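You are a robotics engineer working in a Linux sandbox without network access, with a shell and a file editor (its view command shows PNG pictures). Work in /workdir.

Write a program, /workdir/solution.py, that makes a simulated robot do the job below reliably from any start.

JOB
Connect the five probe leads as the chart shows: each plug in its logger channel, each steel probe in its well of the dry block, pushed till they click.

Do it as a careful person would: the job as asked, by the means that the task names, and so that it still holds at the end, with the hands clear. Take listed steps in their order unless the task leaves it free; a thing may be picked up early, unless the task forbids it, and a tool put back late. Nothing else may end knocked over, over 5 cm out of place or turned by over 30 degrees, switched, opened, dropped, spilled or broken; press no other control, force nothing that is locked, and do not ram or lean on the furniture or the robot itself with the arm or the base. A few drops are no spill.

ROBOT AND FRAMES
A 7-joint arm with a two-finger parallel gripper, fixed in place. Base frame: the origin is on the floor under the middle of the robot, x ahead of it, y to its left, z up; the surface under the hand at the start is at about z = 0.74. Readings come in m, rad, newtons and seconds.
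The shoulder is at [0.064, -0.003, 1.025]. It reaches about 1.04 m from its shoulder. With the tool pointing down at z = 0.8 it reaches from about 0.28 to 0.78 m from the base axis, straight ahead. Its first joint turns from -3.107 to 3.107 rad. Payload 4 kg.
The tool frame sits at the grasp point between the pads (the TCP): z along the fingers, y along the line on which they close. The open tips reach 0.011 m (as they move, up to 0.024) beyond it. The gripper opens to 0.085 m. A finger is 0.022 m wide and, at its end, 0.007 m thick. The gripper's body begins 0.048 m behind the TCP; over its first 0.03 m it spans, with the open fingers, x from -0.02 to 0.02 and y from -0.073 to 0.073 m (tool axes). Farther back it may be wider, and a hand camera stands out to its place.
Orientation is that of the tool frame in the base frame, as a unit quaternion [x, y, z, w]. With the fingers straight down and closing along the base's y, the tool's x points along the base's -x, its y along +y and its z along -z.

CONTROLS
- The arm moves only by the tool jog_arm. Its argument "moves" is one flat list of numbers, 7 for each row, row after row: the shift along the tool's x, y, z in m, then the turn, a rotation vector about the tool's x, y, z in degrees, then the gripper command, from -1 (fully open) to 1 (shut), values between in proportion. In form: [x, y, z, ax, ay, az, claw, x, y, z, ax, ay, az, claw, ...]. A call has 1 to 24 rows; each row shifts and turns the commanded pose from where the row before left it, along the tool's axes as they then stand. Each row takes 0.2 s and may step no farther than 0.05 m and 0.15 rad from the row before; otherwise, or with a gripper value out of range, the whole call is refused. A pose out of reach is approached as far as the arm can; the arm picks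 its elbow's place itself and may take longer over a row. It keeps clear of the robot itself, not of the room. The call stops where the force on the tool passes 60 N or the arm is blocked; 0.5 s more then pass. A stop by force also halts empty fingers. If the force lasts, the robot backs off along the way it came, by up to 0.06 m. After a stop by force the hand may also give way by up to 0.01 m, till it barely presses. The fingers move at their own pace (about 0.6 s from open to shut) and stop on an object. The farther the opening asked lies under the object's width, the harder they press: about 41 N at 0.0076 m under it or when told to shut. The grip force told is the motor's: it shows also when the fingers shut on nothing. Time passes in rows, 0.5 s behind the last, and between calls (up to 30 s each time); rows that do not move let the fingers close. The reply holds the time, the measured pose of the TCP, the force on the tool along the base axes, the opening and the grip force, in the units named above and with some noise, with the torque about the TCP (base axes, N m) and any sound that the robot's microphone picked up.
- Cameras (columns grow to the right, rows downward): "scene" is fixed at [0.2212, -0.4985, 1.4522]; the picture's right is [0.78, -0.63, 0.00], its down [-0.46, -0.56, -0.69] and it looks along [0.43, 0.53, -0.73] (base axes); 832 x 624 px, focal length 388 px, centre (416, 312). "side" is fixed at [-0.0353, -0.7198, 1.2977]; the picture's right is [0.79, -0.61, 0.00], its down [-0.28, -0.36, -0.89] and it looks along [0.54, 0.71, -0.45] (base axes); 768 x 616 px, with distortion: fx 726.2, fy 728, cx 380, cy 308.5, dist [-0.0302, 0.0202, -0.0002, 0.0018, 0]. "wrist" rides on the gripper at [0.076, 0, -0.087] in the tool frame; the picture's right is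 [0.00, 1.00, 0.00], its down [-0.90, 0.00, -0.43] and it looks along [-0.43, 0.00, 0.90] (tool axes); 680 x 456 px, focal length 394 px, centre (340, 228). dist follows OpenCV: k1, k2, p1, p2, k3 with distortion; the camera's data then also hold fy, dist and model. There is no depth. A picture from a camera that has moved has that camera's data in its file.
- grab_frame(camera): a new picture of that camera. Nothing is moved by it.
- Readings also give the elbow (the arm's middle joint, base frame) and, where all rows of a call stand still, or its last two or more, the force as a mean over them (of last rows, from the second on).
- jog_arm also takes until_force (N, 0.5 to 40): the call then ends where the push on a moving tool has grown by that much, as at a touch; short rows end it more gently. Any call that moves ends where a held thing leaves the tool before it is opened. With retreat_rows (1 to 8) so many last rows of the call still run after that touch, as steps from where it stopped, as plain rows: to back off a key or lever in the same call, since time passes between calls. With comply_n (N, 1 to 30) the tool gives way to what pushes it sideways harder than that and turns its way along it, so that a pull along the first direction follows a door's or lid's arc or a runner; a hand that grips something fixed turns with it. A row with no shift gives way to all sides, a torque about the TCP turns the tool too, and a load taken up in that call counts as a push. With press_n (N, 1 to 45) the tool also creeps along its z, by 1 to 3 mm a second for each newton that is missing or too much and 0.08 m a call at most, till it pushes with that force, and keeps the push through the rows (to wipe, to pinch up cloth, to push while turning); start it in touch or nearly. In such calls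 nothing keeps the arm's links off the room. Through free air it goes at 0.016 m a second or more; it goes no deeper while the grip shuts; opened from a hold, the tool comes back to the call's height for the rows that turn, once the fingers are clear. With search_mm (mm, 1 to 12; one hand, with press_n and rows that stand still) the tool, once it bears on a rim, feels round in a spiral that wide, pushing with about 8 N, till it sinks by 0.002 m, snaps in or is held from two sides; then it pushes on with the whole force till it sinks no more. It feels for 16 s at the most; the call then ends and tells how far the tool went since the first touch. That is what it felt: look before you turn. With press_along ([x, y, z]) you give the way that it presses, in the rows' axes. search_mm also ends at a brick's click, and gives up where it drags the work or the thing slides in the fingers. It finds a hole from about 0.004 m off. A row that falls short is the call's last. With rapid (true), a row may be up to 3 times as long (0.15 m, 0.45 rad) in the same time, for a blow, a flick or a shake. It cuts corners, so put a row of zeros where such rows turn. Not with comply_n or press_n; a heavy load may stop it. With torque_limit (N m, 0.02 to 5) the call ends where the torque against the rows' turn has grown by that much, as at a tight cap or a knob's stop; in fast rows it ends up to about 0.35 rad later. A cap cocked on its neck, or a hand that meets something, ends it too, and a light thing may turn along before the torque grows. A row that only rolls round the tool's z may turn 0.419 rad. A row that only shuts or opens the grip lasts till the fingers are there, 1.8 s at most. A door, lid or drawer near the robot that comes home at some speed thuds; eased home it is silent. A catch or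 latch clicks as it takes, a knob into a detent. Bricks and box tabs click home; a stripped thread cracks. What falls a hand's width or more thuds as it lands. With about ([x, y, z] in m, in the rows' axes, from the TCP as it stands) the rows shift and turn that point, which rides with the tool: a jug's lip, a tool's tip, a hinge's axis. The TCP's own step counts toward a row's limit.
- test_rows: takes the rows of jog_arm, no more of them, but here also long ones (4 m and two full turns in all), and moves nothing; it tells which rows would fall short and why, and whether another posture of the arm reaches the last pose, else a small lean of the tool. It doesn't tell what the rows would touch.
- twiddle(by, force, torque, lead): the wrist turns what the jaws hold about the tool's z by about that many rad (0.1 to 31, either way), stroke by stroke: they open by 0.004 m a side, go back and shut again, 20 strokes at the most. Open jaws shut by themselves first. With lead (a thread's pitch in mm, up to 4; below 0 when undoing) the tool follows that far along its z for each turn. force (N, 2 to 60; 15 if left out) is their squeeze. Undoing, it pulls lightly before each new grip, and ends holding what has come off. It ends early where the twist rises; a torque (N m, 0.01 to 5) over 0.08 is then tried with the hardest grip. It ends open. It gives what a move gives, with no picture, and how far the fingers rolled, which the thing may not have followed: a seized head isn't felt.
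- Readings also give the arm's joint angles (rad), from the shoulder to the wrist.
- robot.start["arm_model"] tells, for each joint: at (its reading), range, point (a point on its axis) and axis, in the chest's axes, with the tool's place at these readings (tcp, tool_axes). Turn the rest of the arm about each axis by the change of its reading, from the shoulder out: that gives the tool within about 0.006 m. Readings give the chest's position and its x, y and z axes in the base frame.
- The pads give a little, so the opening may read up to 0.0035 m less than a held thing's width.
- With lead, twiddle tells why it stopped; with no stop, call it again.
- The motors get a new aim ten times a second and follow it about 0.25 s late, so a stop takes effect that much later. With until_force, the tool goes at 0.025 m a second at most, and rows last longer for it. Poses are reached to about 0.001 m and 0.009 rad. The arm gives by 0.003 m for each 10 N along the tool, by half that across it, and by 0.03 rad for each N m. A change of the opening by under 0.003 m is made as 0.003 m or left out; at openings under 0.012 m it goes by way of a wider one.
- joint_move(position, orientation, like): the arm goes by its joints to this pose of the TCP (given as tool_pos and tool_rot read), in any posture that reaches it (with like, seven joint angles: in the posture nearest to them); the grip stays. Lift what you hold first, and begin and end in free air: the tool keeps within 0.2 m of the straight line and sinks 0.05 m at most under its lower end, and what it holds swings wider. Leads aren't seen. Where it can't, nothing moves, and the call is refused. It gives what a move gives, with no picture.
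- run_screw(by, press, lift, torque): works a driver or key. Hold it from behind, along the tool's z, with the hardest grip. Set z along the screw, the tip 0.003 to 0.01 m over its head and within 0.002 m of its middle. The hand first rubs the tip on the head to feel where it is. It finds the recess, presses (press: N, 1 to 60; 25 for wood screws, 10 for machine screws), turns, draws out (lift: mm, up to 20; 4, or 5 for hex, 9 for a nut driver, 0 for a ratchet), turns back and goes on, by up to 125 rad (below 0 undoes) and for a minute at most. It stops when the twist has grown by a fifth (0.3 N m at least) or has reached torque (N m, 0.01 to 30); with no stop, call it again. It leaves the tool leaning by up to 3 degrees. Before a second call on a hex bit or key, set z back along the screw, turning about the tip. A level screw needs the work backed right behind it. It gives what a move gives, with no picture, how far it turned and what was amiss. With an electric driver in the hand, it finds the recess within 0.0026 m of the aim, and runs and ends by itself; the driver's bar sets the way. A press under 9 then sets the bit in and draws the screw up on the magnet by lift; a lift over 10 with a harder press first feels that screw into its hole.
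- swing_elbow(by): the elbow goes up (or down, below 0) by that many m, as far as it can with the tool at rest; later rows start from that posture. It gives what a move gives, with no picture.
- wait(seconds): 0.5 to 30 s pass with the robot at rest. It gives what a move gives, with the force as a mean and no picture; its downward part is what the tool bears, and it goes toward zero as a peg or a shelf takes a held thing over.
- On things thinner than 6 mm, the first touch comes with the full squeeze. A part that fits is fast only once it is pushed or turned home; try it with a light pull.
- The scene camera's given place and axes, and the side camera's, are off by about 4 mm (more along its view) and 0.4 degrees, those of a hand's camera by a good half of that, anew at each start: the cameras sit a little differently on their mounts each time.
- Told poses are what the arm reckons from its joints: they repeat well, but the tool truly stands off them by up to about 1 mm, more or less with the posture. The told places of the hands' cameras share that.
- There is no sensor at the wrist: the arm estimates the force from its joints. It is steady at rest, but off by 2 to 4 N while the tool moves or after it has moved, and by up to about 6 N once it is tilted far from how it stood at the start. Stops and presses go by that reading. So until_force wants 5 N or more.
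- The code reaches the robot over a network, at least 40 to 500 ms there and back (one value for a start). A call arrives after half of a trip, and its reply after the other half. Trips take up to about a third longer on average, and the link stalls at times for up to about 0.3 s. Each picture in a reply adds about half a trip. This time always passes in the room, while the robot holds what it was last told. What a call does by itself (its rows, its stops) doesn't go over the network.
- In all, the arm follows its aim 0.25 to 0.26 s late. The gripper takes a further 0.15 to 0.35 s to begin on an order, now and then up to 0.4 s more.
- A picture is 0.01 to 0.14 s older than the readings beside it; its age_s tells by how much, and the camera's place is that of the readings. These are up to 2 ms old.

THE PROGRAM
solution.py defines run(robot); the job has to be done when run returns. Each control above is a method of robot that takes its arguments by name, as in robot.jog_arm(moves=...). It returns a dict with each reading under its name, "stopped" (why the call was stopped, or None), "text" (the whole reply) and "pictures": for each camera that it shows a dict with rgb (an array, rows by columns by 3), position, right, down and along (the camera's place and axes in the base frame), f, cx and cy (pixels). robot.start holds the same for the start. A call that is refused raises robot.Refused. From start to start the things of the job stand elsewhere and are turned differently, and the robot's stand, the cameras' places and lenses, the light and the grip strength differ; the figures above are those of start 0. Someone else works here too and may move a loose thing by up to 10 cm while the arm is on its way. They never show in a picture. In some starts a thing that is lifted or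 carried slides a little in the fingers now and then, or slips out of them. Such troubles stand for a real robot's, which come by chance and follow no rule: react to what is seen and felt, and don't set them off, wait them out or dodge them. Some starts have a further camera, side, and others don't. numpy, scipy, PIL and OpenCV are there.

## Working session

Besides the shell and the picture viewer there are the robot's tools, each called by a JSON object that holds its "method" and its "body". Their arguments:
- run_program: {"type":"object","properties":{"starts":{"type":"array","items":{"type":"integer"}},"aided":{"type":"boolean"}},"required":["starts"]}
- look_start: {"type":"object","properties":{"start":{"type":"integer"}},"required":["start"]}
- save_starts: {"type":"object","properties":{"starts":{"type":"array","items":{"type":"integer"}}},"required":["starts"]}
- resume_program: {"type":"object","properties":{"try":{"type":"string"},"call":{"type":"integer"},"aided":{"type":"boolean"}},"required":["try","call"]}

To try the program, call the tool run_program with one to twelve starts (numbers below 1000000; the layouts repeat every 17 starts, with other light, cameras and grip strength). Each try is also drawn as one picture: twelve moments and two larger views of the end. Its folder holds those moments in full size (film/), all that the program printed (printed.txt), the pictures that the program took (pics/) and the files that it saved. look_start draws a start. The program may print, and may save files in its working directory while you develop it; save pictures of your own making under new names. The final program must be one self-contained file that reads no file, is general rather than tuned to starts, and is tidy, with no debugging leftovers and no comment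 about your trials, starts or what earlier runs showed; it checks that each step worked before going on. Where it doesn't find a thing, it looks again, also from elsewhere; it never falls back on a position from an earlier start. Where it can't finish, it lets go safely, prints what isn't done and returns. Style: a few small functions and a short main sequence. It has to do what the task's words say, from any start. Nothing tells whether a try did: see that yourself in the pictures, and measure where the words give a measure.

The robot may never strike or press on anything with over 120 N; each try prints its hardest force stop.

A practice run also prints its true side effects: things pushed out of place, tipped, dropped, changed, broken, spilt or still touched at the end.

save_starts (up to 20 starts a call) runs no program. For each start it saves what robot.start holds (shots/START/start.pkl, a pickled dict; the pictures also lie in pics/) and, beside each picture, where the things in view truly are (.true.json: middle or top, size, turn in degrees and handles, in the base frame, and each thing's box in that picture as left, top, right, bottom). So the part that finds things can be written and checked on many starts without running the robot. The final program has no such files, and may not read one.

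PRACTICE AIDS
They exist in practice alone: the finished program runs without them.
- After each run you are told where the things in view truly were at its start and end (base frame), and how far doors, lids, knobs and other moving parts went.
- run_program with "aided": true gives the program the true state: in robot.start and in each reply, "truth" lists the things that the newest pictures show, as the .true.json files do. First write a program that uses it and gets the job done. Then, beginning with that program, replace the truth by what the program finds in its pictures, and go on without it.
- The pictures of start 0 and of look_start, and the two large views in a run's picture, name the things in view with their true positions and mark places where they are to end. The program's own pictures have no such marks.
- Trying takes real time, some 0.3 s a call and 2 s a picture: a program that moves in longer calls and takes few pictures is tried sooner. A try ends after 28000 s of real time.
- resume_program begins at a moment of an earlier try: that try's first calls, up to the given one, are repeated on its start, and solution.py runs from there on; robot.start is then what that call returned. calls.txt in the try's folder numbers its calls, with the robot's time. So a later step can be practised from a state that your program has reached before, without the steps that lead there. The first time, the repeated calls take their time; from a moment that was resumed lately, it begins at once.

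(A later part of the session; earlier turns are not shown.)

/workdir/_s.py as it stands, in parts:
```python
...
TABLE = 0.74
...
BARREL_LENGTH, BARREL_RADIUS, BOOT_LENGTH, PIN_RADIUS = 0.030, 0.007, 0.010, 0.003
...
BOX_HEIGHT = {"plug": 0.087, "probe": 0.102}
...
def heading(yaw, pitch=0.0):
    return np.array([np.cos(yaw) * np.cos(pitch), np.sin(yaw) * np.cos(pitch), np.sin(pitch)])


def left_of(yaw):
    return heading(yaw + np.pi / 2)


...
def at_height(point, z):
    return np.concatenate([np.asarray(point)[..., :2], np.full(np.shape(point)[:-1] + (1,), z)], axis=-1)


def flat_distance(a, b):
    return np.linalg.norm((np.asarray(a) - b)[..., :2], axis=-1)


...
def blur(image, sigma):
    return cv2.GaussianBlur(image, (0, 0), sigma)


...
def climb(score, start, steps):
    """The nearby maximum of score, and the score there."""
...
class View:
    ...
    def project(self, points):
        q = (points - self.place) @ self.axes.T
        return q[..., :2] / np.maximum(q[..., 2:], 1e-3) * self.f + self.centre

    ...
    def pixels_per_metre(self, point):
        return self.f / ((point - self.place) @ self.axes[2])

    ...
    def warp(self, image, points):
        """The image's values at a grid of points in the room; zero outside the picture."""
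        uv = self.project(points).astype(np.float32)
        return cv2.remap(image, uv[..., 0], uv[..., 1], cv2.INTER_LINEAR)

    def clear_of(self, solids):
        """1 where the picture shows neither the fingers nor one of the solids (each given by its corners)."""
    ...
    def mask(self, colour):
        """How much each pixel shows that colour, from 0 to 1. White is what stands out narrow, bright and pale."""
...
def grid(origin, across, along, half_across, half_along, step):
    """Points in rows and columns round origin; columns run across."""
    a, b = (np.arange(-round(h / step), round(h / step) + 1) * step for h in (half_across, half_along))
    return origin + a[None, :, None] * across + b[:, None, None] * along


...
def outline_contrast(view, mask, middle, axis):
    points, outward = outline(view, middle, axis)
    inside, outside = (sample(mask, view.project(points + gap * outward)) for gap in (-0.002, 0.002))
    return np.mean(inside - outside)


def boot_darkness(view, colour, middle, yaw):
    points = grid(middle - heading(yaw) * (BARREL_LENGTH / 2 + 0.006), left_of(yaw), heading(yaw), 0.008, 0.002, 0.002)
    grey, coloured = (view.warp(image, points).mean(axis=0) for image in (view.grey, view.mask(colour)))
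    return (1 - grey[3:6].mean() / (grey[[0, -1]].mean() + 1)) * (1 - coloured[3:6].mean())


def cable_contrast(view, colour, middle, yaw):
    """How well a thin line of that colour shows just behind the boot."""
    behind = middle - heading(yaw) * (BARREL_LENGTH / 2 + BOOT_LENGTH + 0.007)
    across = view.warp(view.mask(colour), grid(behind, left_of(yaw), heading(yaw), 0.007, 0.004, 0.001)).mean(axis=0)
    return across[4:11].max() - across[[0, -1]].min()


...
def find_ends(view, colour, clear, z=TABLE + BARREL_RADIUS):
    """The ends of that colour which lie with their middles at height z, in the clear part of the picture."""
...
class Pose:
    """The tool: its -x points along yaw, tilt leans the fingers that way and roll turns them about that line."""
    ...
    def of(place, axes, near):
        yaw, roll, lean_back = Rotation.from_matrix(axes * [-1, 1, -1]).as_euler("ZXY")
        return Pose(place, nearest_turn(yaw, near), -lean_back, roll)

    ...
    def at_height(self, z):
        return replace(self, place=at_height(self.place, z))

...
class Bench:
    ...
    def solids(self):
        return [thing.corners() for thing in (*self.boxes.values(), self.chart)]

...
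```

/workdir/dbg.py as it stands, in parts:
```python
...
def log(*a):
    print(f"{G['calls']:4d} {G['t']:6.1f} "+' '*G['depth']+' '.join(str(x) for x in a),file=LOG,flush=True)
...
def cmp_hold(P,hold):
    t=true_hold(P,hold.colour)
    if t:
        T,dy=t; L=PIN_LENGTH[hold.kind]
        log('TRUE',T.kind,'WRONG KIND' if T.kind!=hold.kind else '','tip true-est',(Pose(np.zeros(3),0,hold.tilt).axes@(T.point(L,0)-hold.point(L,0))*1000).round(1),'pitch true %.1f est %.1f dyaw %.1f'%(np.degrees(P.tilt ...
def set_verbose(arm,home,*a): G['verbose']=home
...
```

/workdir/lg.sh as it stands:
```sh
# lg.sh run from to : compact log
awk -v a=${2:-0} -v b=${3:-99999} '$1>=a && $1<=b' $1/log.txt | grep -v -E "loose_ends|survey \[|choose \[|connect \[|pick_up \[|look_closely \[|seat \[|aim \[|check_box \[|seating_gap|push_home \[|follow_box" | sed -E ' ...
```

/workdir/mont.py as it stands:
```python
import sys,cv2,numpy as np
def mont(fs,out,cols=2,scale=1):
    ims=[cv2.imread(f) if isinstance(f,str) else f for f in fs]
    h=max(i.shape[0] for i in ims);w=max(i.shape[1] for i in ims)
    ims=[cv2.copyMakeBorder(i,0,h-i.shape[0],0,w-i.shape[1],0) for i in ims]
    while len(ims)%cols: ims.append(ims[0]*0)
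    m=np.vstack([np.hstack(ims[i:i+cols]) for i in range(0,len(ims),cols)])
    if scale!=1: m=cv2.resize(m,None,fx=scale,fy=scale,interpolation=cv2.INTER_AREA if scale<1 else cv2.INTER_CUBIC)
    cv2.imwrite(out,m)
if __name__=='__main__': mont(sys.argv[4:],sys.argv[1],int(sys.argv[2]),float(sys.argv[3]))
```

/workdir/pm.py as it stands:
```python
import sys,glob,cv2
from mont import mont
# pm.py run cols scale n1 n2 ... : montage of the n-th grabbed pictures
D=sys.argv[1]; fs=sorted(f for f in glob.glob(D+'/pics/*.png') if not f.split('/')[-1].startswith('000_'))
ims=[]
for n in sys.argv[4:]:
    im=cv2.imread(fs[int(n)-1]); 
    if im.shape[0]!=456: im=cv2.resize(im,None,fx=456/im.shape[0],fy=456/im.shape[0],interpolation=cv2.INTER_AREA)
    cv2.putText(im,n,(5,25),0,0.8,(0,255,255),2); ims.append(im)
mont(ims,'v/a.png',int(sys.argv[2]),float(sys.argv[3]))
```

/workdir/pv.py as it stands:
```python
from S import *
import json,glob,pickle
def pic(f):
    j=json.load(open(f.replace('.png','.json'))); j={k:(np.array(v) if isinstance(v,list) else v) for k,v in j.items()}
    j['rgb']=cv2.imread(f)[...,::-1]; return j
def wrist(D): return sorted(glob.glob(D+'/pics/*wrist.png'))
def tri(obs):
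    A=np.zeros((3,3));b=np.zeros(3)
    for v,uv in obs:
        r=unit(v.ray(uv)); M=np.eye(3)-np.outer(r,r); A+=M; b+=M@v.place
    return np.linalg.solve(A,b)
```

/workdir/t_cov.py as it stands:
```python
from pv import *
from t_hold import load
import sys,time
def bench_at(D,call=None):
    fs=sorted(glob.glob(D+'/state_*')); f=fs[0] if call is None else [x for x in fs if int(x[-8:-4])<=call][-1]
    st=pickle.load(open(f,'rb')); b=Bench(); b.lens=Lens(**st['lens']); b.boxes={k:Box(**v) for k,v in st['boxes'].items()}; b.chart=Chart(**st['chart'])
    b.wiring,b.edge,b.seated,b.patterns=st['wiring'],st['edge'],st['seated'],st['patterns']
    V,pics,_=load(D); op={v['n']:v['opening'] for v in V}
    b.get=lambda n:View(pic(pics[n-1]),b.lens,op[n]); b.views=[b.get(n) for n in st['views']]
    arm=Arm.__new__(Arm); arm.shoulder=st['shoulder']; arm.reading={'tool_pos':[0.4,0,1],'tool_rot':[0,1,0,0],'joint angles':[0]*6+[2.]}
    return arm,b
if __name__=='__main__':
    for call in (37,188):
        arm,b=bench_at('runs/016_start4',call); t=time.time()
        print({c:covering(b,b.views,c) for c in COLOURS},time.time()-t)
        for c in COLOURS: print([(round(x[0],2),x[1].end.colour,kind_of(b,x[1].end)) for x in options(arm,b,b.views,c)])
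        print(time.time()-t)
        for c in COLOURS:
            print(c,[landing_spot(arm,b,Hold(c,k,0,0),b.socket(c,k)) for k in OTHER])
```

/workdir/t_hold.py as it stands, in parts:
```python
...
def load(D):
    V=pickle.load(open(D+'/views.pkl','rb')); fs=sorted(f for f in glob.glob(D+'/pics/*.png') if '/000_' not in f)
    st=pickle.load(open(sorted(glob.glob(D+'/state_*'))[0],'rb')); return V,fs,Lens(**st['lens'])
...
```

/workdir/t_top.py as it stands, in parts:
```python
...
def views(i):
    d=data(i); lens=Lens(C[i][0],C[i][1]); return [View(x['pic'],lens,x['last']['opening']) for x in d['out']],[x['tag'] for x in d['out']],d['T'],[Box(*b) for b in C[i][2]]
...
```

```bash
cd /workdir && W=200 sh lg.sh runs/017_start0 0 36; python3 pm.py runs/017_start0 2 1 6 7 8 9; for s in 0 1 2 3 4 5 8 10 13; do grep -A0 "B(probe" runs/017_start$s/log.txt | grep Lens | cut -c1-220; done
```

```text
 2 3.4 find_boxes [ ]
 4 4.6 view 1 P([0.2002 0.3123 1.1196] y0.70 t-0.00 r0.00) q3,7 -0.204 2.679
 6 7.0 view 2 P([0.3693 0.1471 1.1207] y0.00 t-0.00 r0.00) q3,7 0.117 2.712
 8 9.3 view 3 P([ 0.3907 -0.0855 1.121 ] y-0.70 t0.00 r-0.00) q3,7 0.429 2.726
 8 9.3 find_box [ probe [ 0.4351 -0.0221 0.782 ]]
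 10 11.1 view 4 P([ 0.3661 -0.0171 0.9998] y-0.46 t0.10 r0.00) q3,7 0.279 2.674
 10 11.1 find_socket_row -> B(probe [ 0.4401 -0.0771] 1.10)
 12 12.6 view 5 P([ 0.3897 -0.0789 0.8999] y-0.63 t0.10 r0.00) q3,7 0.433 2.841
 12 12.6 find_box [ plug [0.4358 0.1469 0.782 ]]
 15 16.4 view 6 P([0.3699 0.1212 0.9999] y-0.03 t0.10 r0.00) q3,7 0.089 2.69
 15 16.4 find_socket_row -> B(plug [0.4008 0.1139] 1.63)
 17 18.0 view 7 P([0.3506 0.1121 0.8994] y-0.03 t0.10 r0.00) q3,7 0.075 2.683
 20 21.9 view 8 P([ 0.4448 -0.0768 0.9896] y-0.60 t-0.00 r-0.00) q3,7 0.424 2.873
 23 25.3 view 9 P([0.4045 0.1142 0.9894] y-0.08 t-0.01 r-0.01) q3,7 0.192 2.793
 23 25.3 [B(probe [ 0.4426 -0.0766] 1.57) B(plug [0.403 0.1153] 1.66)] Lens(mount=array([-0.0003, 0.0011, -0.0013, 0.0038, -0.0002, -0.0009]), table_colour=array([122.1751, 130.9322, 134.5944], dtype=
 23 25.3 study_chart [ ]
 26 28.3 view 10 P([0.4238 0.0379 1.069 ] y-0.05 t0.62 r-0.00) q3,7 0.131 2.578
 28 29.7 view 11 P([0.4638 0.0398 1.1202] y-0.05 t0.62 r0.00) q3,7 0.199 2.693
 28 29.7 read_chart -> [Chart(foot=array([0.5949, 0.0301, 0.746 ]), yaw=np.float64(-0.13392154526455718)) {('red', 'plug'): 0, ('red', 'probe'): 2, ('yellow', 'plug'): 1, ('yellow', 'probe'): 0, ('gre
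 31 33.8 view 12 P([0.4904 0.375 1.0499] y0.30 t-0.00 r0.00) q3,7 0.065 2.752
 33 35.8 view 13 P([0.3125 0.3349 1.0496] y0.51 t0.00 r0.00) q3,7 -0.066 2.709
 35 38.7 view 14 P([0.3377 0.0281 1.0512] y-0.34 t-0.00 r-0.00) q3,7 0.253 2.681
  23   25.3  [B(probe [ 0.4426 -0.0766] 1.57) B(plug [0.403  0.1153] 1.66)] Lens(mount=array([-0.0003,  0.0011, -0.0013,  0.0038, -0.0002, -0.0009]), table_colour=array([122.1751, 130.9322, 134.5944], dtype=float32))
  23   30.1  [B(probe [0.5141 0.256 ] 44.23) B(plug [0.3434 0.4079] 49.77)] Lens(mount=array([ 0.001 , -0.0021, -0.0014, -0.0023,  0.0011,  0.0007]), table_colour=array([105.6573, 113.7436, 122.831 ], dtype=float32))
  23   28.7  [B(probe [ 0.4365 -0.1847] -4.45) B(plug [0.4661 0.0506] -12.10)] Lens(mount=array([ 0.0028, -0.0018, -0.0011, -0.0026, -0.0051, -0.0001]), table_colour=array([109.5065, 117.0682, 131.3878], dtype=float32))
  23   26.3  [B(probe [0.507  0.1991] 31.14) B(plug [0.4029 0.4038] 43.56)] Lens(mount=array([-0.0018,  0.0025,  0.0002, -0.0018,  0.002 , -0.0035]), table_colour=array([129.0199, 128.6706, 124.2025], dtype=float32))
  23   35.3  [B(probe [ 0.4325 -0.1767] -4.48) B(plug [0.4606 0.0508] 6.80)] Lens(mount=array([ 0.0012,  0.0029,  0.0034,  0.0002,  0.002 , -0.0002]), table_colour=array([102.7183, 112.8755, 124.8688], dtype=float32))
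  23   45.7  [B(probe [ 0.4741 -0.1301] 0.25) B(plug [0.4755 0.0983] -4.04)] Lens(mount=array([-0.0008,  0.0008,  0.0004, -0.001 , -0.0006,  0.0006]), table_colour=array([106.5186, 117.2874, 133.161 ], dtype=float32))
  26   33.8  [B(probe [0.523 0.145] 22.73) B(plug [0.3666 0.2943] 52.30)] Lens(mount=array([ 0.0009,  0.0007, -0.0035,  0.0027, -0.0004,  0.0014]), table_colour=array([116.4165, 122.9154, 128.6297], dtype=float32))
  23   36.6  [B(probe [ 0.4445 -0.1735] -15.39) B(plug [0.4458 0.0591] -2.34)] Lens(mount=array([ 0.0006,  0.0006, -0.0039, -0.0004, -0.0024, -0.0021]), table_colour=array([115.2904, 112.7652, 113.4688], dtype=float32))
  32   58.9  [B(probe [ 0.4484 -0.1602] 11.94) B(plug [ 0.4336 -0.0076] 2.98)] Lens(mount=array([ 0.    , -0.0008,  0.0005,  0.0001, -0.0013,  0.0004]), table_colour=array([109.5449, 113.8305, 120.6781], dtype=float32))
```

View /workdir/v/a.png

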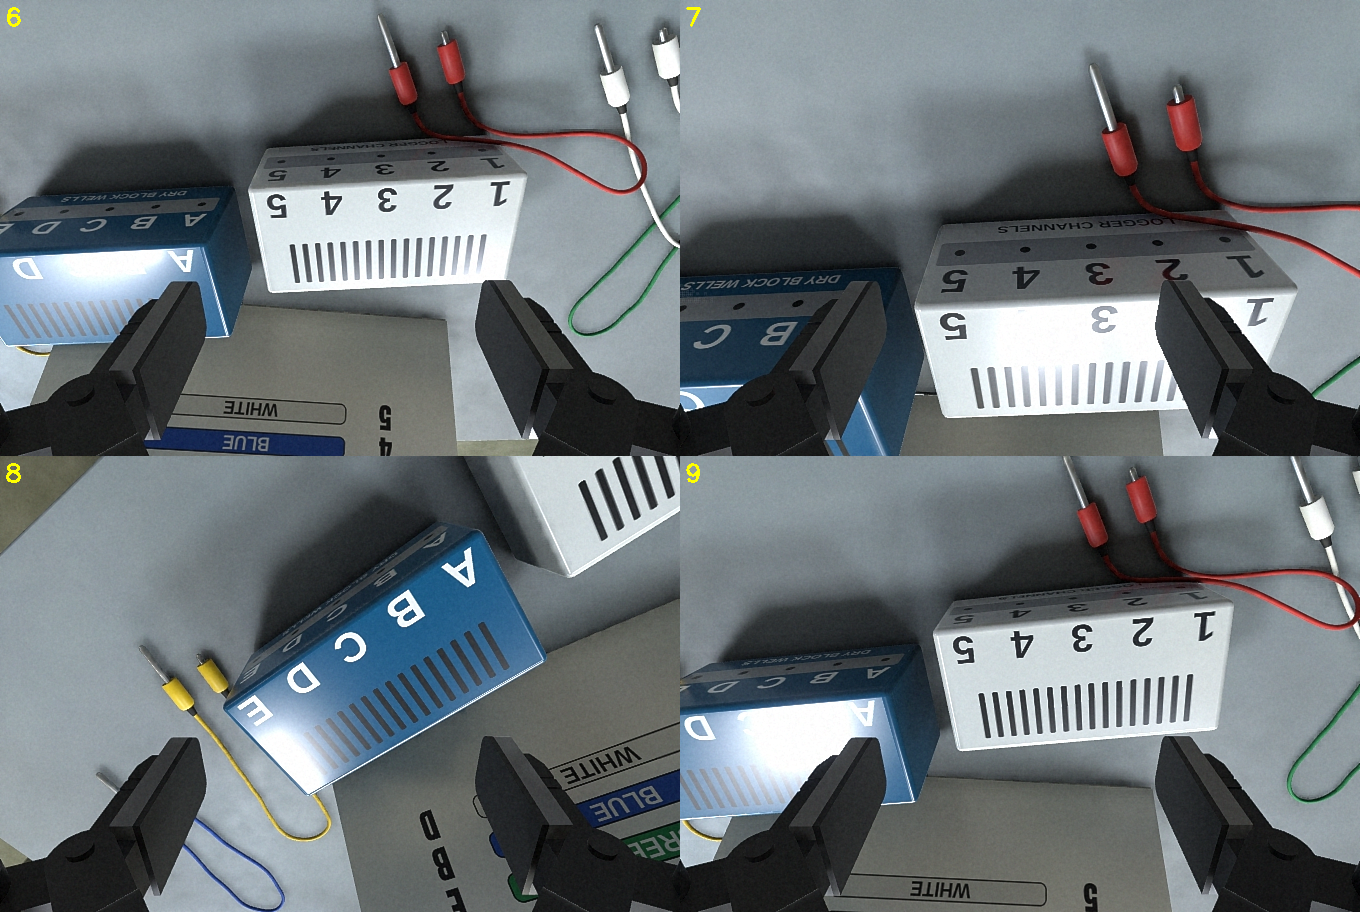

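```bash
cd /workdir && cat > t_x.py <<'E'
from t_cov import *
from mont import mont
ims=[]
for s in (0,1,2,3,5,13):
    D=f'runs/017_start{s}'; arm,b=bench_at(D); V,_,_=load(D)
    ns=[v['n'] for v in V if 'find_boxes' in v['stack'] and 'find_box' not in v['stack']][-2:]
    for n,k in zip(ns,('probe','plug')):
        v=b.get(n); box=b.boxes[k]
        pts=grid(at_height(box.middle+heading(box.yaw)*0.05,TABLE+BOX_HEIGHT[k]),-left_of(box.yaw),-heading(box.yaw),0.2,0.07,0.001)
        ims.append(v.warp(v.rgb,pts)[...,::-1].astype(np.uint8))
mont(ims,'v/a.png',2,1.5)
E
python3 t_x.py
```

```text
(no output)
```

View /workdir/v/a.png

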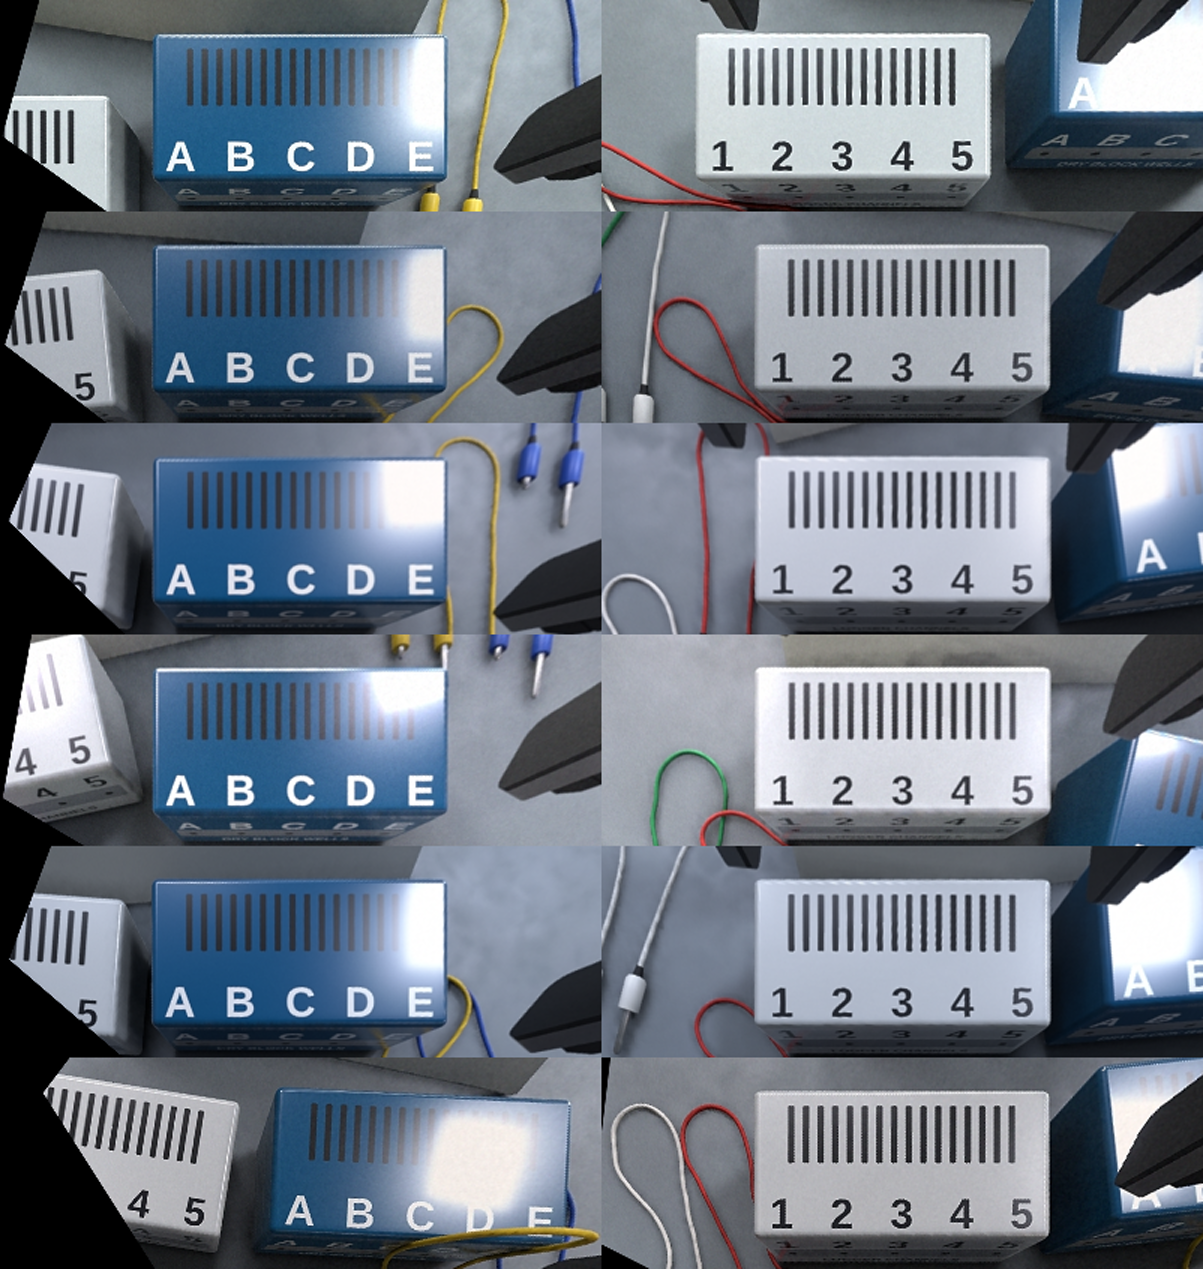

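```bash
cd /workdir && grep -E "box moved" runs/017_start{1,2,3,4,5,8,10}/log.txt | sed -E 's/ +/ /g; s/runs.017_//; s/.log.txt//' | awk '{gsub(/[\[\]]/," "); if (($(NF-2))^2+($(NF-1))^2>4 || ($NF)^2>0.25) print}'; W=200 sh lg.sh runs/017_start1 228 345 | grep -v -E "view [0-9]+ P.*1\.0[45]|box moved"
```

```text
start4: 355 664.4 box moved probe  4.4 4.4  -3.3
start4: 521 970.9 box moved probe  4.4 4.1  -3.15
start8: 471 754.6 box moved plug  13.9 2.9  8.59
 228 418.7 . [ 1.1 -0.4 0.4] F [-11.1 -0.8 3.1] M [-0.04 0. -0.03] op 0.0144 {} ['heard: snap']
 229 419.7 . [ 0.9 -0.4 0.2] F [-2.3 -1.2 -1.1] M [-0.04 0. -0.01] op 0.0144 {} []
 234 426.6 view 58 P([0.3457 0.4086 0.9902] y0.56 t-0.00 r0.00) q3,7 -0.398 2.578
 234 426.6 gap green plug -0.0006093495623618437
 234 426.6 connect -> [green [0.0605 0.5529 0.74 ]]
 237 431.2 view 59 P([0.0555 0.5406 1.0089] y1.17 t-0.00 r-0.00) q3,7 -0.564 2.501
 237 431.2 OPT green [(-7.1, 'probe', np.True_)]
 237 431.2 choose -> [G(E(green [0.0441 0.5463] y2.27 q884 pin[0.361]) P([0.0491 0.5404 0.7663] y-4.01 t0.14 r0.00) direct=True c0.00) [0.3431 0.4079 0.782 ]]
 242 444.1 view 60 P([0.0486 0.5412 0.8766] y-4.02 t0.14 r-0.00) q3,7 0.194 -2.211
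 242 444.1 look_closely -> G(E(green [0.0429 0.5465] y2.25 q1507 pin[0.361 0.234 0.234]) P([0.0478 0.5405 0.7663] y-4.03 t0.14 r0.00) direct=True c0.00)
 244 450.5 . jog_arm [0.0479, 0.5403, 0.7788] [-0.4, -0.3, 0.5] ["UNTIL row 3
 244 450.5 !! pick_up the fingers met something above the green lead
 244 450.5 !! connect the fingers met something above the green lead
 248 458.0 view 61 P([0.3427 0.4084 0.9912] y-4.92 t-0.00 r0.00) q3,7 0.524 -2.525
 251 463.7 view 62 P([0.5164 0.258 0.9912] y-5.37 t0.00 r-0.00) q3,7 0.635 -2.471
 263 481.7 OPT red [(5.8, 'plug', np.True_), (13.3, 'plug', False)]
 263 481.7 OPT green [(-6.7, 'probe', np.True_)]
 263 481.7 OPT white [(7.0, 'probe', np.True_), (4.8, 'probe', np.True_)]
 263 481.7 choose -> [G(E(green [0.0433 0.5464] y2.24 q1752 pin[0.278 0.21 ]) P([0.0481 0.5404 0.7663] y-4.04 t0.14 r0.00) direct=True c0.00) [0.3433 0.4082 0.782 ]]
 266 489.0 view 68 P([0.0486 0.5399 0.8761] y-4.04 t0.13 r0.00) q3,7 0.103 -2.302
 266 489.0 look_closely -> G(E(green [0.0431 0.5469] y2.26 q1507 pin[0.278 0.21 0.239 0.239]) P([0.048 0.5409 0.7663] y-4.02 t0.14 r0.00) direct=True c0.00)
 268 495.5 . jog_arm [0.0476, 0.5402, 0.7789] [0.6, -0.2, -0.2] ["UNTIL row 4
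 268 495.5 !! pick_up the fingers met something above the green lead
 268 495.5 !! connect the fingers met something above the green lead
 272 501.5 view 69 P([0.3438 0.4085 0.9886] y-4.92 t0.00 r0.00) q3,7 0.401 -2.571
 275 506.5 view 70 P([0.5158 0.2564 0.9908] y-5.37 t0.00 r-0.00) q3,7 0.531 -2.513
 287 524.8 OPT red [(8.1, 'plug', np.True_)]
 287 524.8 OPT green [(-6.7, 'probe', np.True_)]
 287 524.8 OPT white [(11.6, 'probe', np.True_), (9.1, 'probe', np.True_)]
 287 524.8 choose -> [G(E(green [0.0432 0.5465] y2.23 q1760 pin[0.282 0.224]) P([0.0479 0.5404 0.7663] y-4.05 t0.14 r0.00) direct=True c0.00) [0.343 0.4081 0.782 ]]
 290 532.5 view 76 P([0.0484 0.541 0.876 ] y-4.05 t0.14 r-0.01) q3,7 -0.003 -2.386
 290 532.5 !! look_closely an end of the green lead is not where it was seen
 290 532.5 !! pick_up an end of the green lead is not where it was seen
 290 532.5 !! connect an end of the green lead is not where it was seen
 294 538.6 view 77 P([0.3432 0.4108 0.989 ] y-4.91 t-0.00 r0.00) q3,7 0.29 -2.616
 297 542.6 view 78 P([0.5155 0.2567 0.9907] y-5.37 t-0.01 r0.00) q3,7 0.435 -2.559
 309 560.8 OPT red [(5.3, 'probe', np.True_), (12.0, 'plug', False)]
 309 560.8 OPT green [(-6.7, 'probe', np.True_)]
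 309 560.8 OPT white [(8.2, 'probe', np.True_), (5.8, 'probe', np.True_)]
 309 560.8 choose -> [G(E(green [0.0431 0.5463] y2.22 q1762 pin[0.272 0.211]) P([0.0478 0.5402 0.7663] y-4.06 t0.14 r0.00) direct=True c0.00) [0.3434 0.4082 0.782 ]]
 312 568.1 view 84 P([0.048 0.5409 0.8768] y-4.06 t0.14 r-0.00) q3,7 -0.061 -2.433
 312 568.1 !! look_closely an end of the green lead is not where it was seen
 312 568.1 !! pick_up an end of the green lead is not where it was seen
 312 568.1 !! connect an end of the green lead is not where it was seen
 316 575.7 view 85 P([0.3439 0.4109 0.9905] y-4.91 t-0.00 r0.01) q3,7 0.202 -2.648
 319 579.6 view 86 P([0.5147 0.2564 0.9902] y-5.37 t0.00 r-0.00) q3,7 0.36 -2.594
 331 597.1 OPT red [(6.0, 'probe', np.True_), (12.8, 'plug', False)]
 331 597.1 OPT green [(-6.7, 'probe', np.True_)]
 331 597.1 OPT white [(6.5, 'probe', np.True_), (4.1, 'probe', np.True_)]
 331 597.1 choose -> [G(E(green [0.0432 0.5463] y2.23 q1735 pin[0.285 0.207]) P([0.048 0.5402 0.7663] y-4.05 t0.14 r0.00) direct=True c0.00) [0.3432 0.4079 0.782 ]]
 334 604.3 view 92 P([0.049 0.5407 0.8755] y-4.06 t0.14 r-0.01) q3,7 -0.168 -2.496
 334 604.3 look_closely -> G(E(green [0.0432 0.5466] y2.26 q1502 pin[0.285 0.207 0.214 0.214]) P([0.0481 0.5406 0.7663] y-4.03 t0.14 r0.00) direct=True c0.00)
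 336 610.8 . jog_arm [0.0483, 0.5401, 0.7788] [0.4, -0.5, -0.1] ["UNTIL row 4
 336 610.8 !! pick_up the fingers met something above the green lead
 336 610.8 !! connect the fingers met something above the green lead
 340 618.4 view 93 P([0.3439 0.4083 0.9913] y-4.92 t0.00 r-0.00) q3,7 0.096 -2.705
 343 622.7 view 94 P([0.5169 0.258 0.9896] y-5.37 t-0.00 r0.00) q3,7 0.258 -2.627
```

```bash
cd /workdir && python3 pm.py runs/017_start1 2 1 59 60 76 66; grep "^ 244" runs/017_start1/log.txt | head -2 | cut -c1-400; python3 -c "
import pickle;V=pickle.load(open('runs/017_start1/views.pkl','rb'))
for v in V:
  if v['n'] in(60,): print([v['truth'][k] for k in v['truth'] if 'green' in k or 'white' in k])"
```

```text
 244  450.5   . jog_arm [0.0479, 0.5403, 0.7788] [-0.4, -0.3, 0.5] ["stopped in row 3: the force on the tool changed by as much as was asked; the commanded pose now lies on the row's line, as far along as the tool got"]
 244  450.5   !! pick_up the fingers met something above the green lead
[{'name': 'green lead', 'centre': [0.19, 0.403, 0.761], 'corners': [[0.32, 0.378, 0.782], [0.058, 0.527, 0.748], [0.058, 0.527, 0.748], [0.217, 0.323, 0.782]], 'top_z': 0.782}, {'name': 'green plug', 'centre': [0.334, 0.396, 0.782], 'size': [0.014, 0.014, 0.05], 'yaw': 140.0, 'tilt': 90, 'foot_top_z': [0.774, 0.79]}, {'name': 'green probe', 'centre': [0.035, 0.557, 0.748], 'size': [0.014, 0.014, 0.08], 'yaw': 38.0, 'tilt': 90, 'foot_top_z': [0.739, 0.756]}, {'name': 'white lead', 'centre': [0.122, 0.685, 0.743], 'corners': [[0.152, 0.764, 0.742], [0.107, 0.77, 0.742], [0.071, 0.586, 0.747], [0.167, 0.574, 0.748]], 'top_z': 0.748}, {'name': 'white plug', 'centre': [0.068, 0.563, 0.748], 'size': [0.014, 0.014, 0.05], 'yaw': -8.0, 'tilt': 90, 'foot_top_z': [0.74, 0.755]}, {'name':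 'white probe', 'centre': [0.173, 0.536, 0.748], 'size': [0.014, 0.014, 0.08], 'yaw': 9.0, 'tilt': 90, 'foot_top_z': [0.74, 0.755]}]
```

View /workdir/v/a.png

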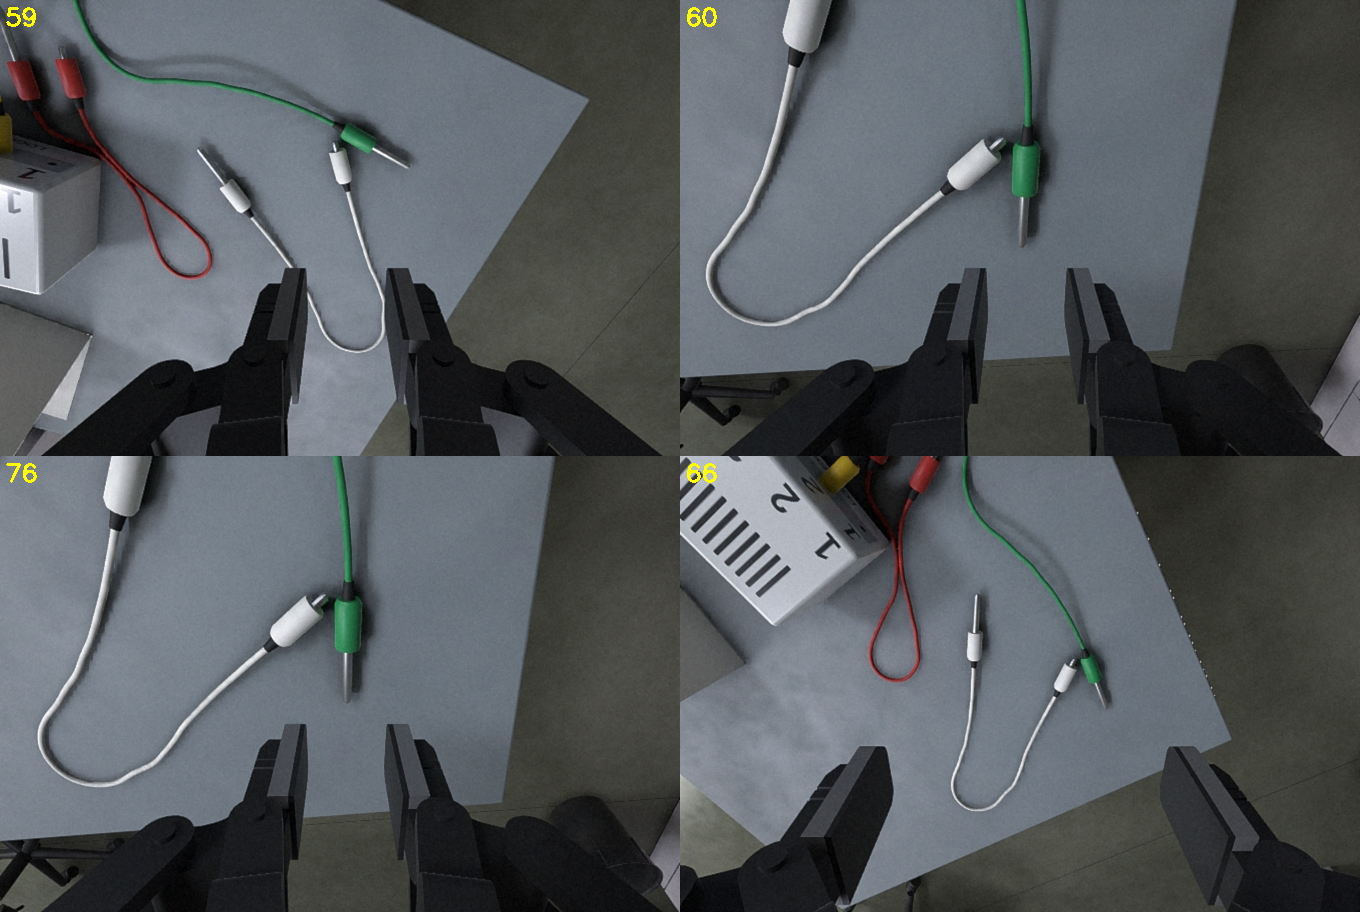

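```bash
cd /workdir && cat > t_miss.py <<'E'
from t_cov import *
import _s,re
from mont import mont
ims=[]
for D in sys.argv[1:]:
    L=open(D+'/log.txt').read().split('\n'); arm,b=bench_at(D); V,_,_=load(D); T={v['n']:v for v in V}
    for i,l in enumerate(L):
        m=re.search(r'!! look_closely an end of the (\w+)',l)
        if not m: continue
        c=m.group(1); n=int(re.search(r'view (\d+)',L[i-1]).group(1)); v=b.get(n)
        P=Pose.of(v.tool_place,v.tool_axes,0)
        k,t=min(((k,t) for k,t in T[n]['truth'].items() if k in(c+' plug',c+' probe')),key=lambda x:flat_distance(np.array(x[1]['centre']),P.place))
        y=np.radians(t['yaw']-90); y+=np.pi*(heading(y)@heading(P.yaw)<0)
        mid=np.array(t['centre'])-heading(y)*(0 if 'plug' in k else 0.015)
        sc=v.pixels_per_metre(mid); mask=blur(v.mask(c),0.001*sc); m0=at_height(mid,TABLE+BARREL_RADIUS)
        (x,yy,ya),con=climb(lambda p: outline_contrast(v,mask,at_height(p,m0[2]),heading(p[2])),[mid[0],mid[1],y],[0.002,0.002,0.1]); m1=np.array([x,yy,m0[2]])
        print(D[-8:],n,k,mid,t['tilt'],'scale %.0f con %.2f dark %.2f cable %.2f'%(sc,con,boot_darkness(v,c,m1,ya),cable_contrast(v,c,m1,ya)),'found',[(e.middle[:2],round(e.yaw,2)) for e in find_ends(v,c,v.clear_of(b.solids()))])
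        u,w=np.int32(v.project(mid)); pad=lambda im:np.pad(im,((100,100),(100,100),(0,0)))[w+10:w+190,u+10:u+190]
        ims+= [pad(v.rgb[...,::-1]).astype(np.uint8),pad(np.dstack([v.mask(c)*255]*3)).astype(np.uint8)]
mont(ims,'v/a.png',8,1)
E
python3 t_miss.py runs/017_start{0,1,8,10}
```

```text
7_start0 75 white plug [0.343 0.381 0.747] 90 scale 1767 con 0.83 dark 0.56 cable 1.00 found []
7_start0 96 white probe [0.4009 0.3057 0.748 ] 90 scale 1762 con 0.70 dark 0.19 cable 1.00 found []
7_start0 115 white plug [ 0.388 -0.296  0.748] 90 scale 1771 con 0.54 dark 0.59 cable 0.92 found []
7_start1 76 green probe [0.0442 0.5452 0.748 ] 90 scale 1770 con 0.86 dark 0.07 cable 1.00 found []
7_start1 84 green probe [0.0442 0.5452 0.748 ] 90 scale 1766 con 0.86 dark 0.05 cable 1.00 found []
7_start8 42 white probe [0.1912 0.3504 0.748 ] 90 scale 1749 con 0.71 dark 0.06 cable 1.00 found []
7_start8 50 white probe [0.1912 0.3504 0.748 ] 90 scale 1756 con 0.71 dark 0.07 cable 1.00 found []
_start10 41 white probe [0.4364 0.2555 0.748 ] 90 scale 1751 con 0.65 dark -0.01 cable 1.00 found []
```

View /workdir/v/a.png

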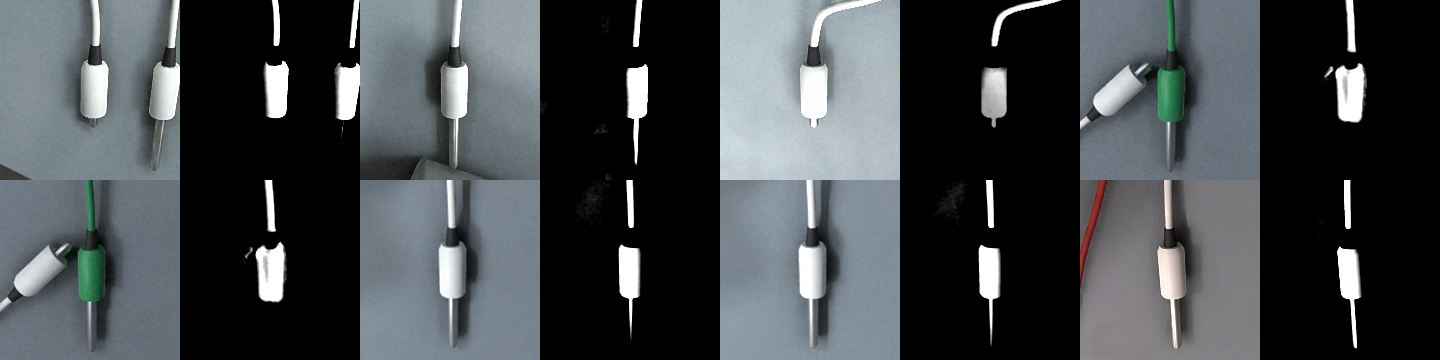

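```bash
cd /workdir && cat t_end.py | head -50; python3 - <<'E'
from t_cov import *
D='runs/017_start0'; arm,b=bench_at(D)
for n in (75,96):
    v=b.get(n); c=v.clear_of(b.solids()); print(c.mean(), [v.clear_of([s]).mean() for s in b.solids()], b.chart, v.place)
E
```

```text
from t_top import *
import time
rows=[];fp=[];miss=0;tot=0;t0=time.time();pins={}
for i in range(17):
    V,tags,T,B=views(i)
    for k,(v,tag) in enumerate(zip(V,tags)):
        if tag=='fing': continue
        for c in COLOURS:
            E=find_ends(v,c,v.clear_of([b.corners() for b in B])); used=set()
            for kind in('plug','probe'):
                if c+' '+kind not in T: continue
                m,y=tend(T,c+' '+kind); uv=v.project(m)
                hit=[j for j,e in enumerate(E) if flat_distance(e.middle,m)<0.012]
                if hit:
                    e=E[hit[0]]; used.add(hit[0]); d=e.middle-m
                    rows.append((i,k,COLOURS.index(c),kind=='probe',d@heading(y)*1000,d@left_of(y)*1000,np.degrees(nearest_turn(e.yaw,y)-y),e.quality,e.long_pin,v.pixels_per_metre(m)))
                    if abs(rows[-1][6])>12 or np.linalg.norm(d)>0.005: print('BAD',i,k,c,kind,uv.round(),np.round(rows[-1][4:],2))
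                elif v.contains(v.project(m+np.outer([-0.04,0.02],heading(y))),8).all() and uv[1]<260 and np.linalg.norm(m-v.place)<0.7 and min(b.distance(np.linspace(m,v.place,50)).min() for b in B)>0.005: print('miss',i,k,tag,c,kind,uv.round(),round(np.linalg.norm(m-v.place),2))
            for j,e in enumerate(E):
                if j not in used: print('FP',i,k,c,e.middle.round(3),v.project(e.middle).round(),round(e.quality),'box',round(min(b.distance(np.linspace(e.middle,v.place,50)).min() for b in B),3))
R=np.array(rows,float); np.save('v/R.npy',R); print(len(R),time.time()-t0)
for name,m in (('far',R[:,9]<1200),('near',R[:,9]>=1200)):
    r=R[m]; print(name,len(r),r[:,4:7].mean(0),r[:,4:7].std(0),np.abs(r[:,4:7]).max(0),'q',np.percentile(r[:,7],[1,10,50]))
    for p in(0,1): print('  pin',p,np.percentile(r[r[:,3]==p,8],[0,2,10,50,90,98,100]))
0.770265737874097 [np.float64(0.7924342105263158), np.float64(0.770265737874097), np.float64(0.7924342105263158)] Chart(foot=array([0.5949, 0.0301, 0.746 ]), yaw=np.float64(-0.13392154526455718)) [0.4207 0.4307 0.9534]
0.7427115583075335 [np.float64(0.7870194788441692), np.float64(0.7453366873065016), np.float64(0.7897768317853457)] Chart(foot=array([0.5949, 0.0301, 0.746 ]), yaw=np.float64(-0.13392154526455718)) [0.3636 0.3923 0.9538]
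```

```bash
cd /workdir && python3 - <<'E'
from t_cov import *
import _s
D='runs/017_start0'; arm,b=bench_at(D)
f=_s.fit_end
def g(view,colour,middle,yaw):
    r=f(view,colour,middle,yaw); print('  fit',middle,round(yaw,2),r); return r
_s.fit_end=g
for n in (75,96):
    v=b.get(n); print(n,_s.find_ends(v,'white',v.clear_of(b.solids())))
    th=cv2.distanceTransform(np.uint8(v.mask('white') > 0.4) * v.clear_of(b.solids()), cv2.DIST_L2, 5)
    cv2.imwrite(f'v/m{n}.png',np.hstack([v.rgb[...,::-1],np.dstack([v.mask('white')*255,th*20,v.clear_of(b.solids())*80])]))
cv2.imwrite('v/a.png',np.vstack([cv2.imread(f'v/m{n}.png') for n in (75,96)]))
E
```

```text
  fit [0.1438 0.2842 0.747 ] 1.05 None
  fit [0.1438 0.2842 0.747 ] 4.19 None
  fit [0.1295 0.2762 0.747 ] 0.0 None
  fit [0.1295 0.2762 0.747 ] 3.14 None
  fit [0.2889 0.0118 0.747 ] 2.36 None
  fit [0.2889 0.0118 0.747 ] 5.5 None
  fit [0.152 0.276 0.747] 0.0 None
  fit [0.152 0.276 0.747] 3.14 None
  fit [0.1677 0.4077 0.747 ] 1.57 None
  fit [0.1677 0.4077 0.747 ] 4.71 None
  fit [0.1676 0.2943 0.747 ] 1.31 None
  fit [0.1676 0.2943 0.747 ] 4.45 None
  fit [0.1572 0.2895 0.747 ] 0.0 None
  fit [0.1572 0.2895 0.747 ] 3.14 None
  fit [0.1094 0.2744 0.747 ] 0.0 None
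  fit [0.1094 0.2744 0.747 ] 3.14 None
  fit [0.1678 0.2798 0.747 ] 1.57 None
  fit [0.1678 0.2798 0.747 ] 4.71 None
  fit [0.1661 0.396  0.747 ] 2.09 None
  fit [0.1661 0.396  0.747 ] 5.24 None
  fit [0.1193 0.2751 0.747 ] 2.36 None
  fit [0.1193 0.2751 0.747 ] 5.5 None
  fit [0.1563 0.4051 0.747 ] 0.26 None
  fit [0.1563 0.4051 0.747 ] 3.4 None
75 []
  fit [0.7123 0.2134 0.747 ] 2.09 None
  fit [0.7123 0.2134 0.747 ] 5.24 None
  fit [0.3575 0.1346 0.747 ] 1.05 None
  fit [0.3575 0.1346 0.747 ] 4.19 None
  fit [0.6754 0.2271 0.747 ] 2.88 None
  fit [0.6754 0.2271 0.747 ] 6.02 None
  fit [0.7558 0.2002 0.747 ] 1.83 None
  fit [0.7558 0.2002 0.747 ] 4.97 None
  fit [0.7569 0.213  0.747 ] 1.31 None
  fit [0.7569 0.213  0.747 ] 4.45 None
  fit [0.6909 0.2231 0.747 ] 0.0 None
  fit [0.6909 0.2231 0.747 ] 3.14 None
  fit [0.7185 0.2206 0.747 ] 2.88 None
  fit [0.7185 0.2206 0.747 ] 6.02 None
  fit [0.7476 0.217  0.747 ] 0.0 None
  fit [0.7476 0.217  0.747 ] 3.14 None
  fit [0.7007 0.2199 0.747 ] 0.52 None
  fit [0.7007 0.2199 0.747 ] 3.67 None
96 [][ WARN:0@0.892] global loadsave.cpp:1063 imwrite_ Unsupported depth image for selected encoder is fallbacked to CV_8U.
```

```bash
cd /workdir && for s in 0 1 2 3 4 5 8 10; do echo == $s; grep -E "TRUE|aim-model|!! seat|enter -> False" runs/017_start$s/log.txt | sed -E 's/ +/ /g' | awk '/TRUE/{t=$0; next} /aim-model/{sub(/.*aim-model/,"am"); sub(/tip true-est/,"",t); sub(/ [0-9.]+ TRUE/,"",t); print t, $0; next} /enter/{print "   ENTER FALSE"; next} {print}' | cut -c1-140; done | sed -E 's/pitch true/p/; s/\[ /[/g' > v/ins.txt; wc v/ins.txt; grep -A60 "== 3" v/ins.txt | head -64
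```

```text
  156  2328 10762 v/ins.txt
== 3
 60 probe  [0.4 1.5 1.1] p 0.0 est -0.4 dyaw 0.9 am [-0.6 -0.1 0. ] hole-aim [0. -0.3 -0.5]
 97 plug  [-1.1 0.8 -0.1] p 0.0 est 1.2 dyaw -0.4 am [-0.4 0. 0. ] hole-aim [0. -0.2 -0.5]
 141 probe  [-0.1 1.5 2.2] p 3.0 est 1.0 dyaw 0.0 am [-0.1 0.3 0. ] hole-aim [-0. 0.3 -0.4]
   ENTER FALSE
 145 probe  [-0.3 0.7 1.4] p 2.0 est 1.0 dyaw -0.3 am [-0.1 0.3 0. ] hole-aim [0. 0.3 -0.4]
 179 plug  [0.5 0.6 0.8] p 0.0 est -1.1 dyaw -0.4 am [-0.6 -0.4 0. ] hole-aim [-0. 0.2 -0.3]
 222 354.5 !! seat something is in the way in front of the socket
 262 437.3 !! seat something is in the way in front of the socket
 322 plug  [-0.8 0.4 1.1] p 3.0 est 2.9 dyaw -3.8 am [0.1 1.1 0. ] hole-aim [-0. -0.1 -0.5]
 353 probe  [-1.7 1.2 1.6] p -3.0 est -2.9 dyaw -0.3 am [0.3 0.1 0. ] hole-aim [-0. 0.3 -0.2]
 418 plug  [0. 0.8 -0.3] p 1.0 est 1.3 dyaw -0.7 am [-0.4 -0.6 0. ] hole-aim [0. 0.4 -0.6]
 466 probe  [-0.2 1.1 1.3] p 0.0 est -1.3 dyaw 0.1 am [0.2 0.4 0. ] hole-aim [-0. 0.1 -0. ]
 513 plug  [-0.6 1.3 0.9] p 2.0 est 1.0 dyaw 1.6 am [-0.8 -0.5 0. ] hole-aim [0. -0.1 -0.5]
   ENTER FALSE
 519 plug  [-0.6 1. 1.3] p 2.0 est 0.6 dyaw 1.1 am [-0.8 -0.5 0. ] hole-aim [-0. 0.2 0.1]
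   ENTER FALSE
 525 plug  [-0.5 1.6 -0. ] p 2.0 est 2.0 dyaw 0.9 am [-0.8 -0.5 0. ] hole-aim None
   ENTER FALSE
 531 plug  [-0.3 1.2 1.1] p 2.0 est 0.5 dyaw 1.3 am [-0.8 -0.5 0. ] hole-aim [0. -0.1 -0.5]
   ENTER FALSE
 537 plug  [-0.2 1.3 1. ] p 2.0 est 0.8 dyaw 0.8 am [-0.8 -0.5 0. ] hole-aim [-0. 0.3 -0.5]
   ENTER FALSE
 543 plug  [0.1 1.4 1.4] p 2.0 est 0.7 dyaw 1.1 am [-0.8 -0.5 0. ] hole-aim [-0. 0.3 -0.4]
   ENTER FALSE
 549 plug  [-0.8 1. 0.6] p 2.0 est 1.1 dyaw 1.2 am [-0.8 -0.5 0. ] hole-aim [0. 0.1 -0.5]
   ENTER FALSE
 554 933.2 !! seat the pin did not find its socket
 594 1016.0 !! seat something is in the way in front of the socket
 634 plug  [-0.5 1. 0.3] p 1.0 est 1.2 dyaw -3.2 am [-0.3 0.3 0. ] hole-aim [-0. 0.1 0.1]
   ENTER FALSE
 640 plug  [-1.2 0.7 1. ] p 1.0 est 1.1 dyaw -3.1 am [-0.3 0.3 0. ] hole-aim [0. 0.4 0.2]
   ENTER FALSE
 646 plug  [-0.8 1.2 0.5] p 1.0 est 0.8 dyaw -2.2 am [-0.3 0.3 0. ] hole-aim [0. 0.2 0.2]
   ENTER FALSE
 652 plug  [-1. 0.9 0.8] p 1.0 est 1.1 dyaw -2.9 am [-0.3 0.3 0. ] hole-aim [-0. 0.3 0.1]
   ENTER FALSE
 658 plug  [-0.8 1.2 0.6] p 1.0 est 1.2 dyaw -3.0 am [-0.3 0.3 0. ] hole-aim [0. 0.2 0.6]
   ENTER FALSE
 664 plug  [-0.9 1.9 0.8] p 1.0 est 0.9 dyaw -2.2 am [-0.3 0.3 0. ] hole-aim [0. 0. 0.1]
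   ENTER FALSE
 670 plug  [-1.3 0.8 0.8] p 1.0 est 1.1 dyaw -2.5 am [-0.3 0.3 0. ] hole-aim None
   ENTER FALSE
 675 1130.0 !! seat the pin did not find its socket
== 4
 59 probe  [0.3 0. 0.4] p 1.0 est 0.6 dyaw 0.8 am [-1.1 -0.5 0. ] hole-aim [-0. 0.1 -0.3]
 97 plug  [-0.2 -0.4 0. ] p 0.0 est 0.1 dyaw -0.1 am [-0. -0.3 0. ] hole-aim [0. 0.3 -0.1]
 143 plug  [-0.3 0.2 0.4] p 3.0 est 2.8 dyaw 0.1 am [-0.8 -0.3 0. ] hole-aim [-0. 0.1 0.1]
 177 probe  [-4. 0.9 2.3] p -10.0 est -8.3 dyaw 2.6 am [0.1 -0.2 0. ] hole-aim [0. -0.1 -0.3]
 226 probe  [-0.4 0.4 -0.3] p 6.0 est 6.8 dyaw 0.4 am [0.6 0. 0. ] hole-aim [-0. 0.1 0.3]
 264 plug  [-0.4 0.5 0.7] p 1.0 est 0.4 dyaw 0.0 am [-0.4 -0.3 0. ] hole-aim [0. -0.1 -0.1]
 310 plug  [0. 0.7 0.8] p 6.0 est 6.0 dyaw 0.3 am [-0.2 0.1 0. ] hole-aim [-0. 0. -0.1]
   ENTER FALSE
 316 plug  [-0.4 0.3 0.1] p 6.0 est 5.8 dyaw 0.4 am [-0.2 0.1 0. ] hole-aim [0. -0. 0.1]
   ENTER FALSE
 322 plug  [-0.7 0.1 0.2] p 6.0 est 6.0 dyaw -0.0 am [-0.2 0.1 0. ] hole-aim [-0. -0. -0.]
   ENTER FALSE
 326 plug  [-1. 0.3 1. ] p 6.0 est 5.6 dyaw 0.1 am [-0.2 0.1 0. ] hole-aim [-0. 0. 0.1]
   ENTER FALSE
 331 plug  [-0.7 0. 0.8] p 5.0 est 5.5 dyaw 0.1 am [-0.2 0.1 0. ] hole-aim [-0. 0.1 -0.4]
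   ENTER FALSE
```

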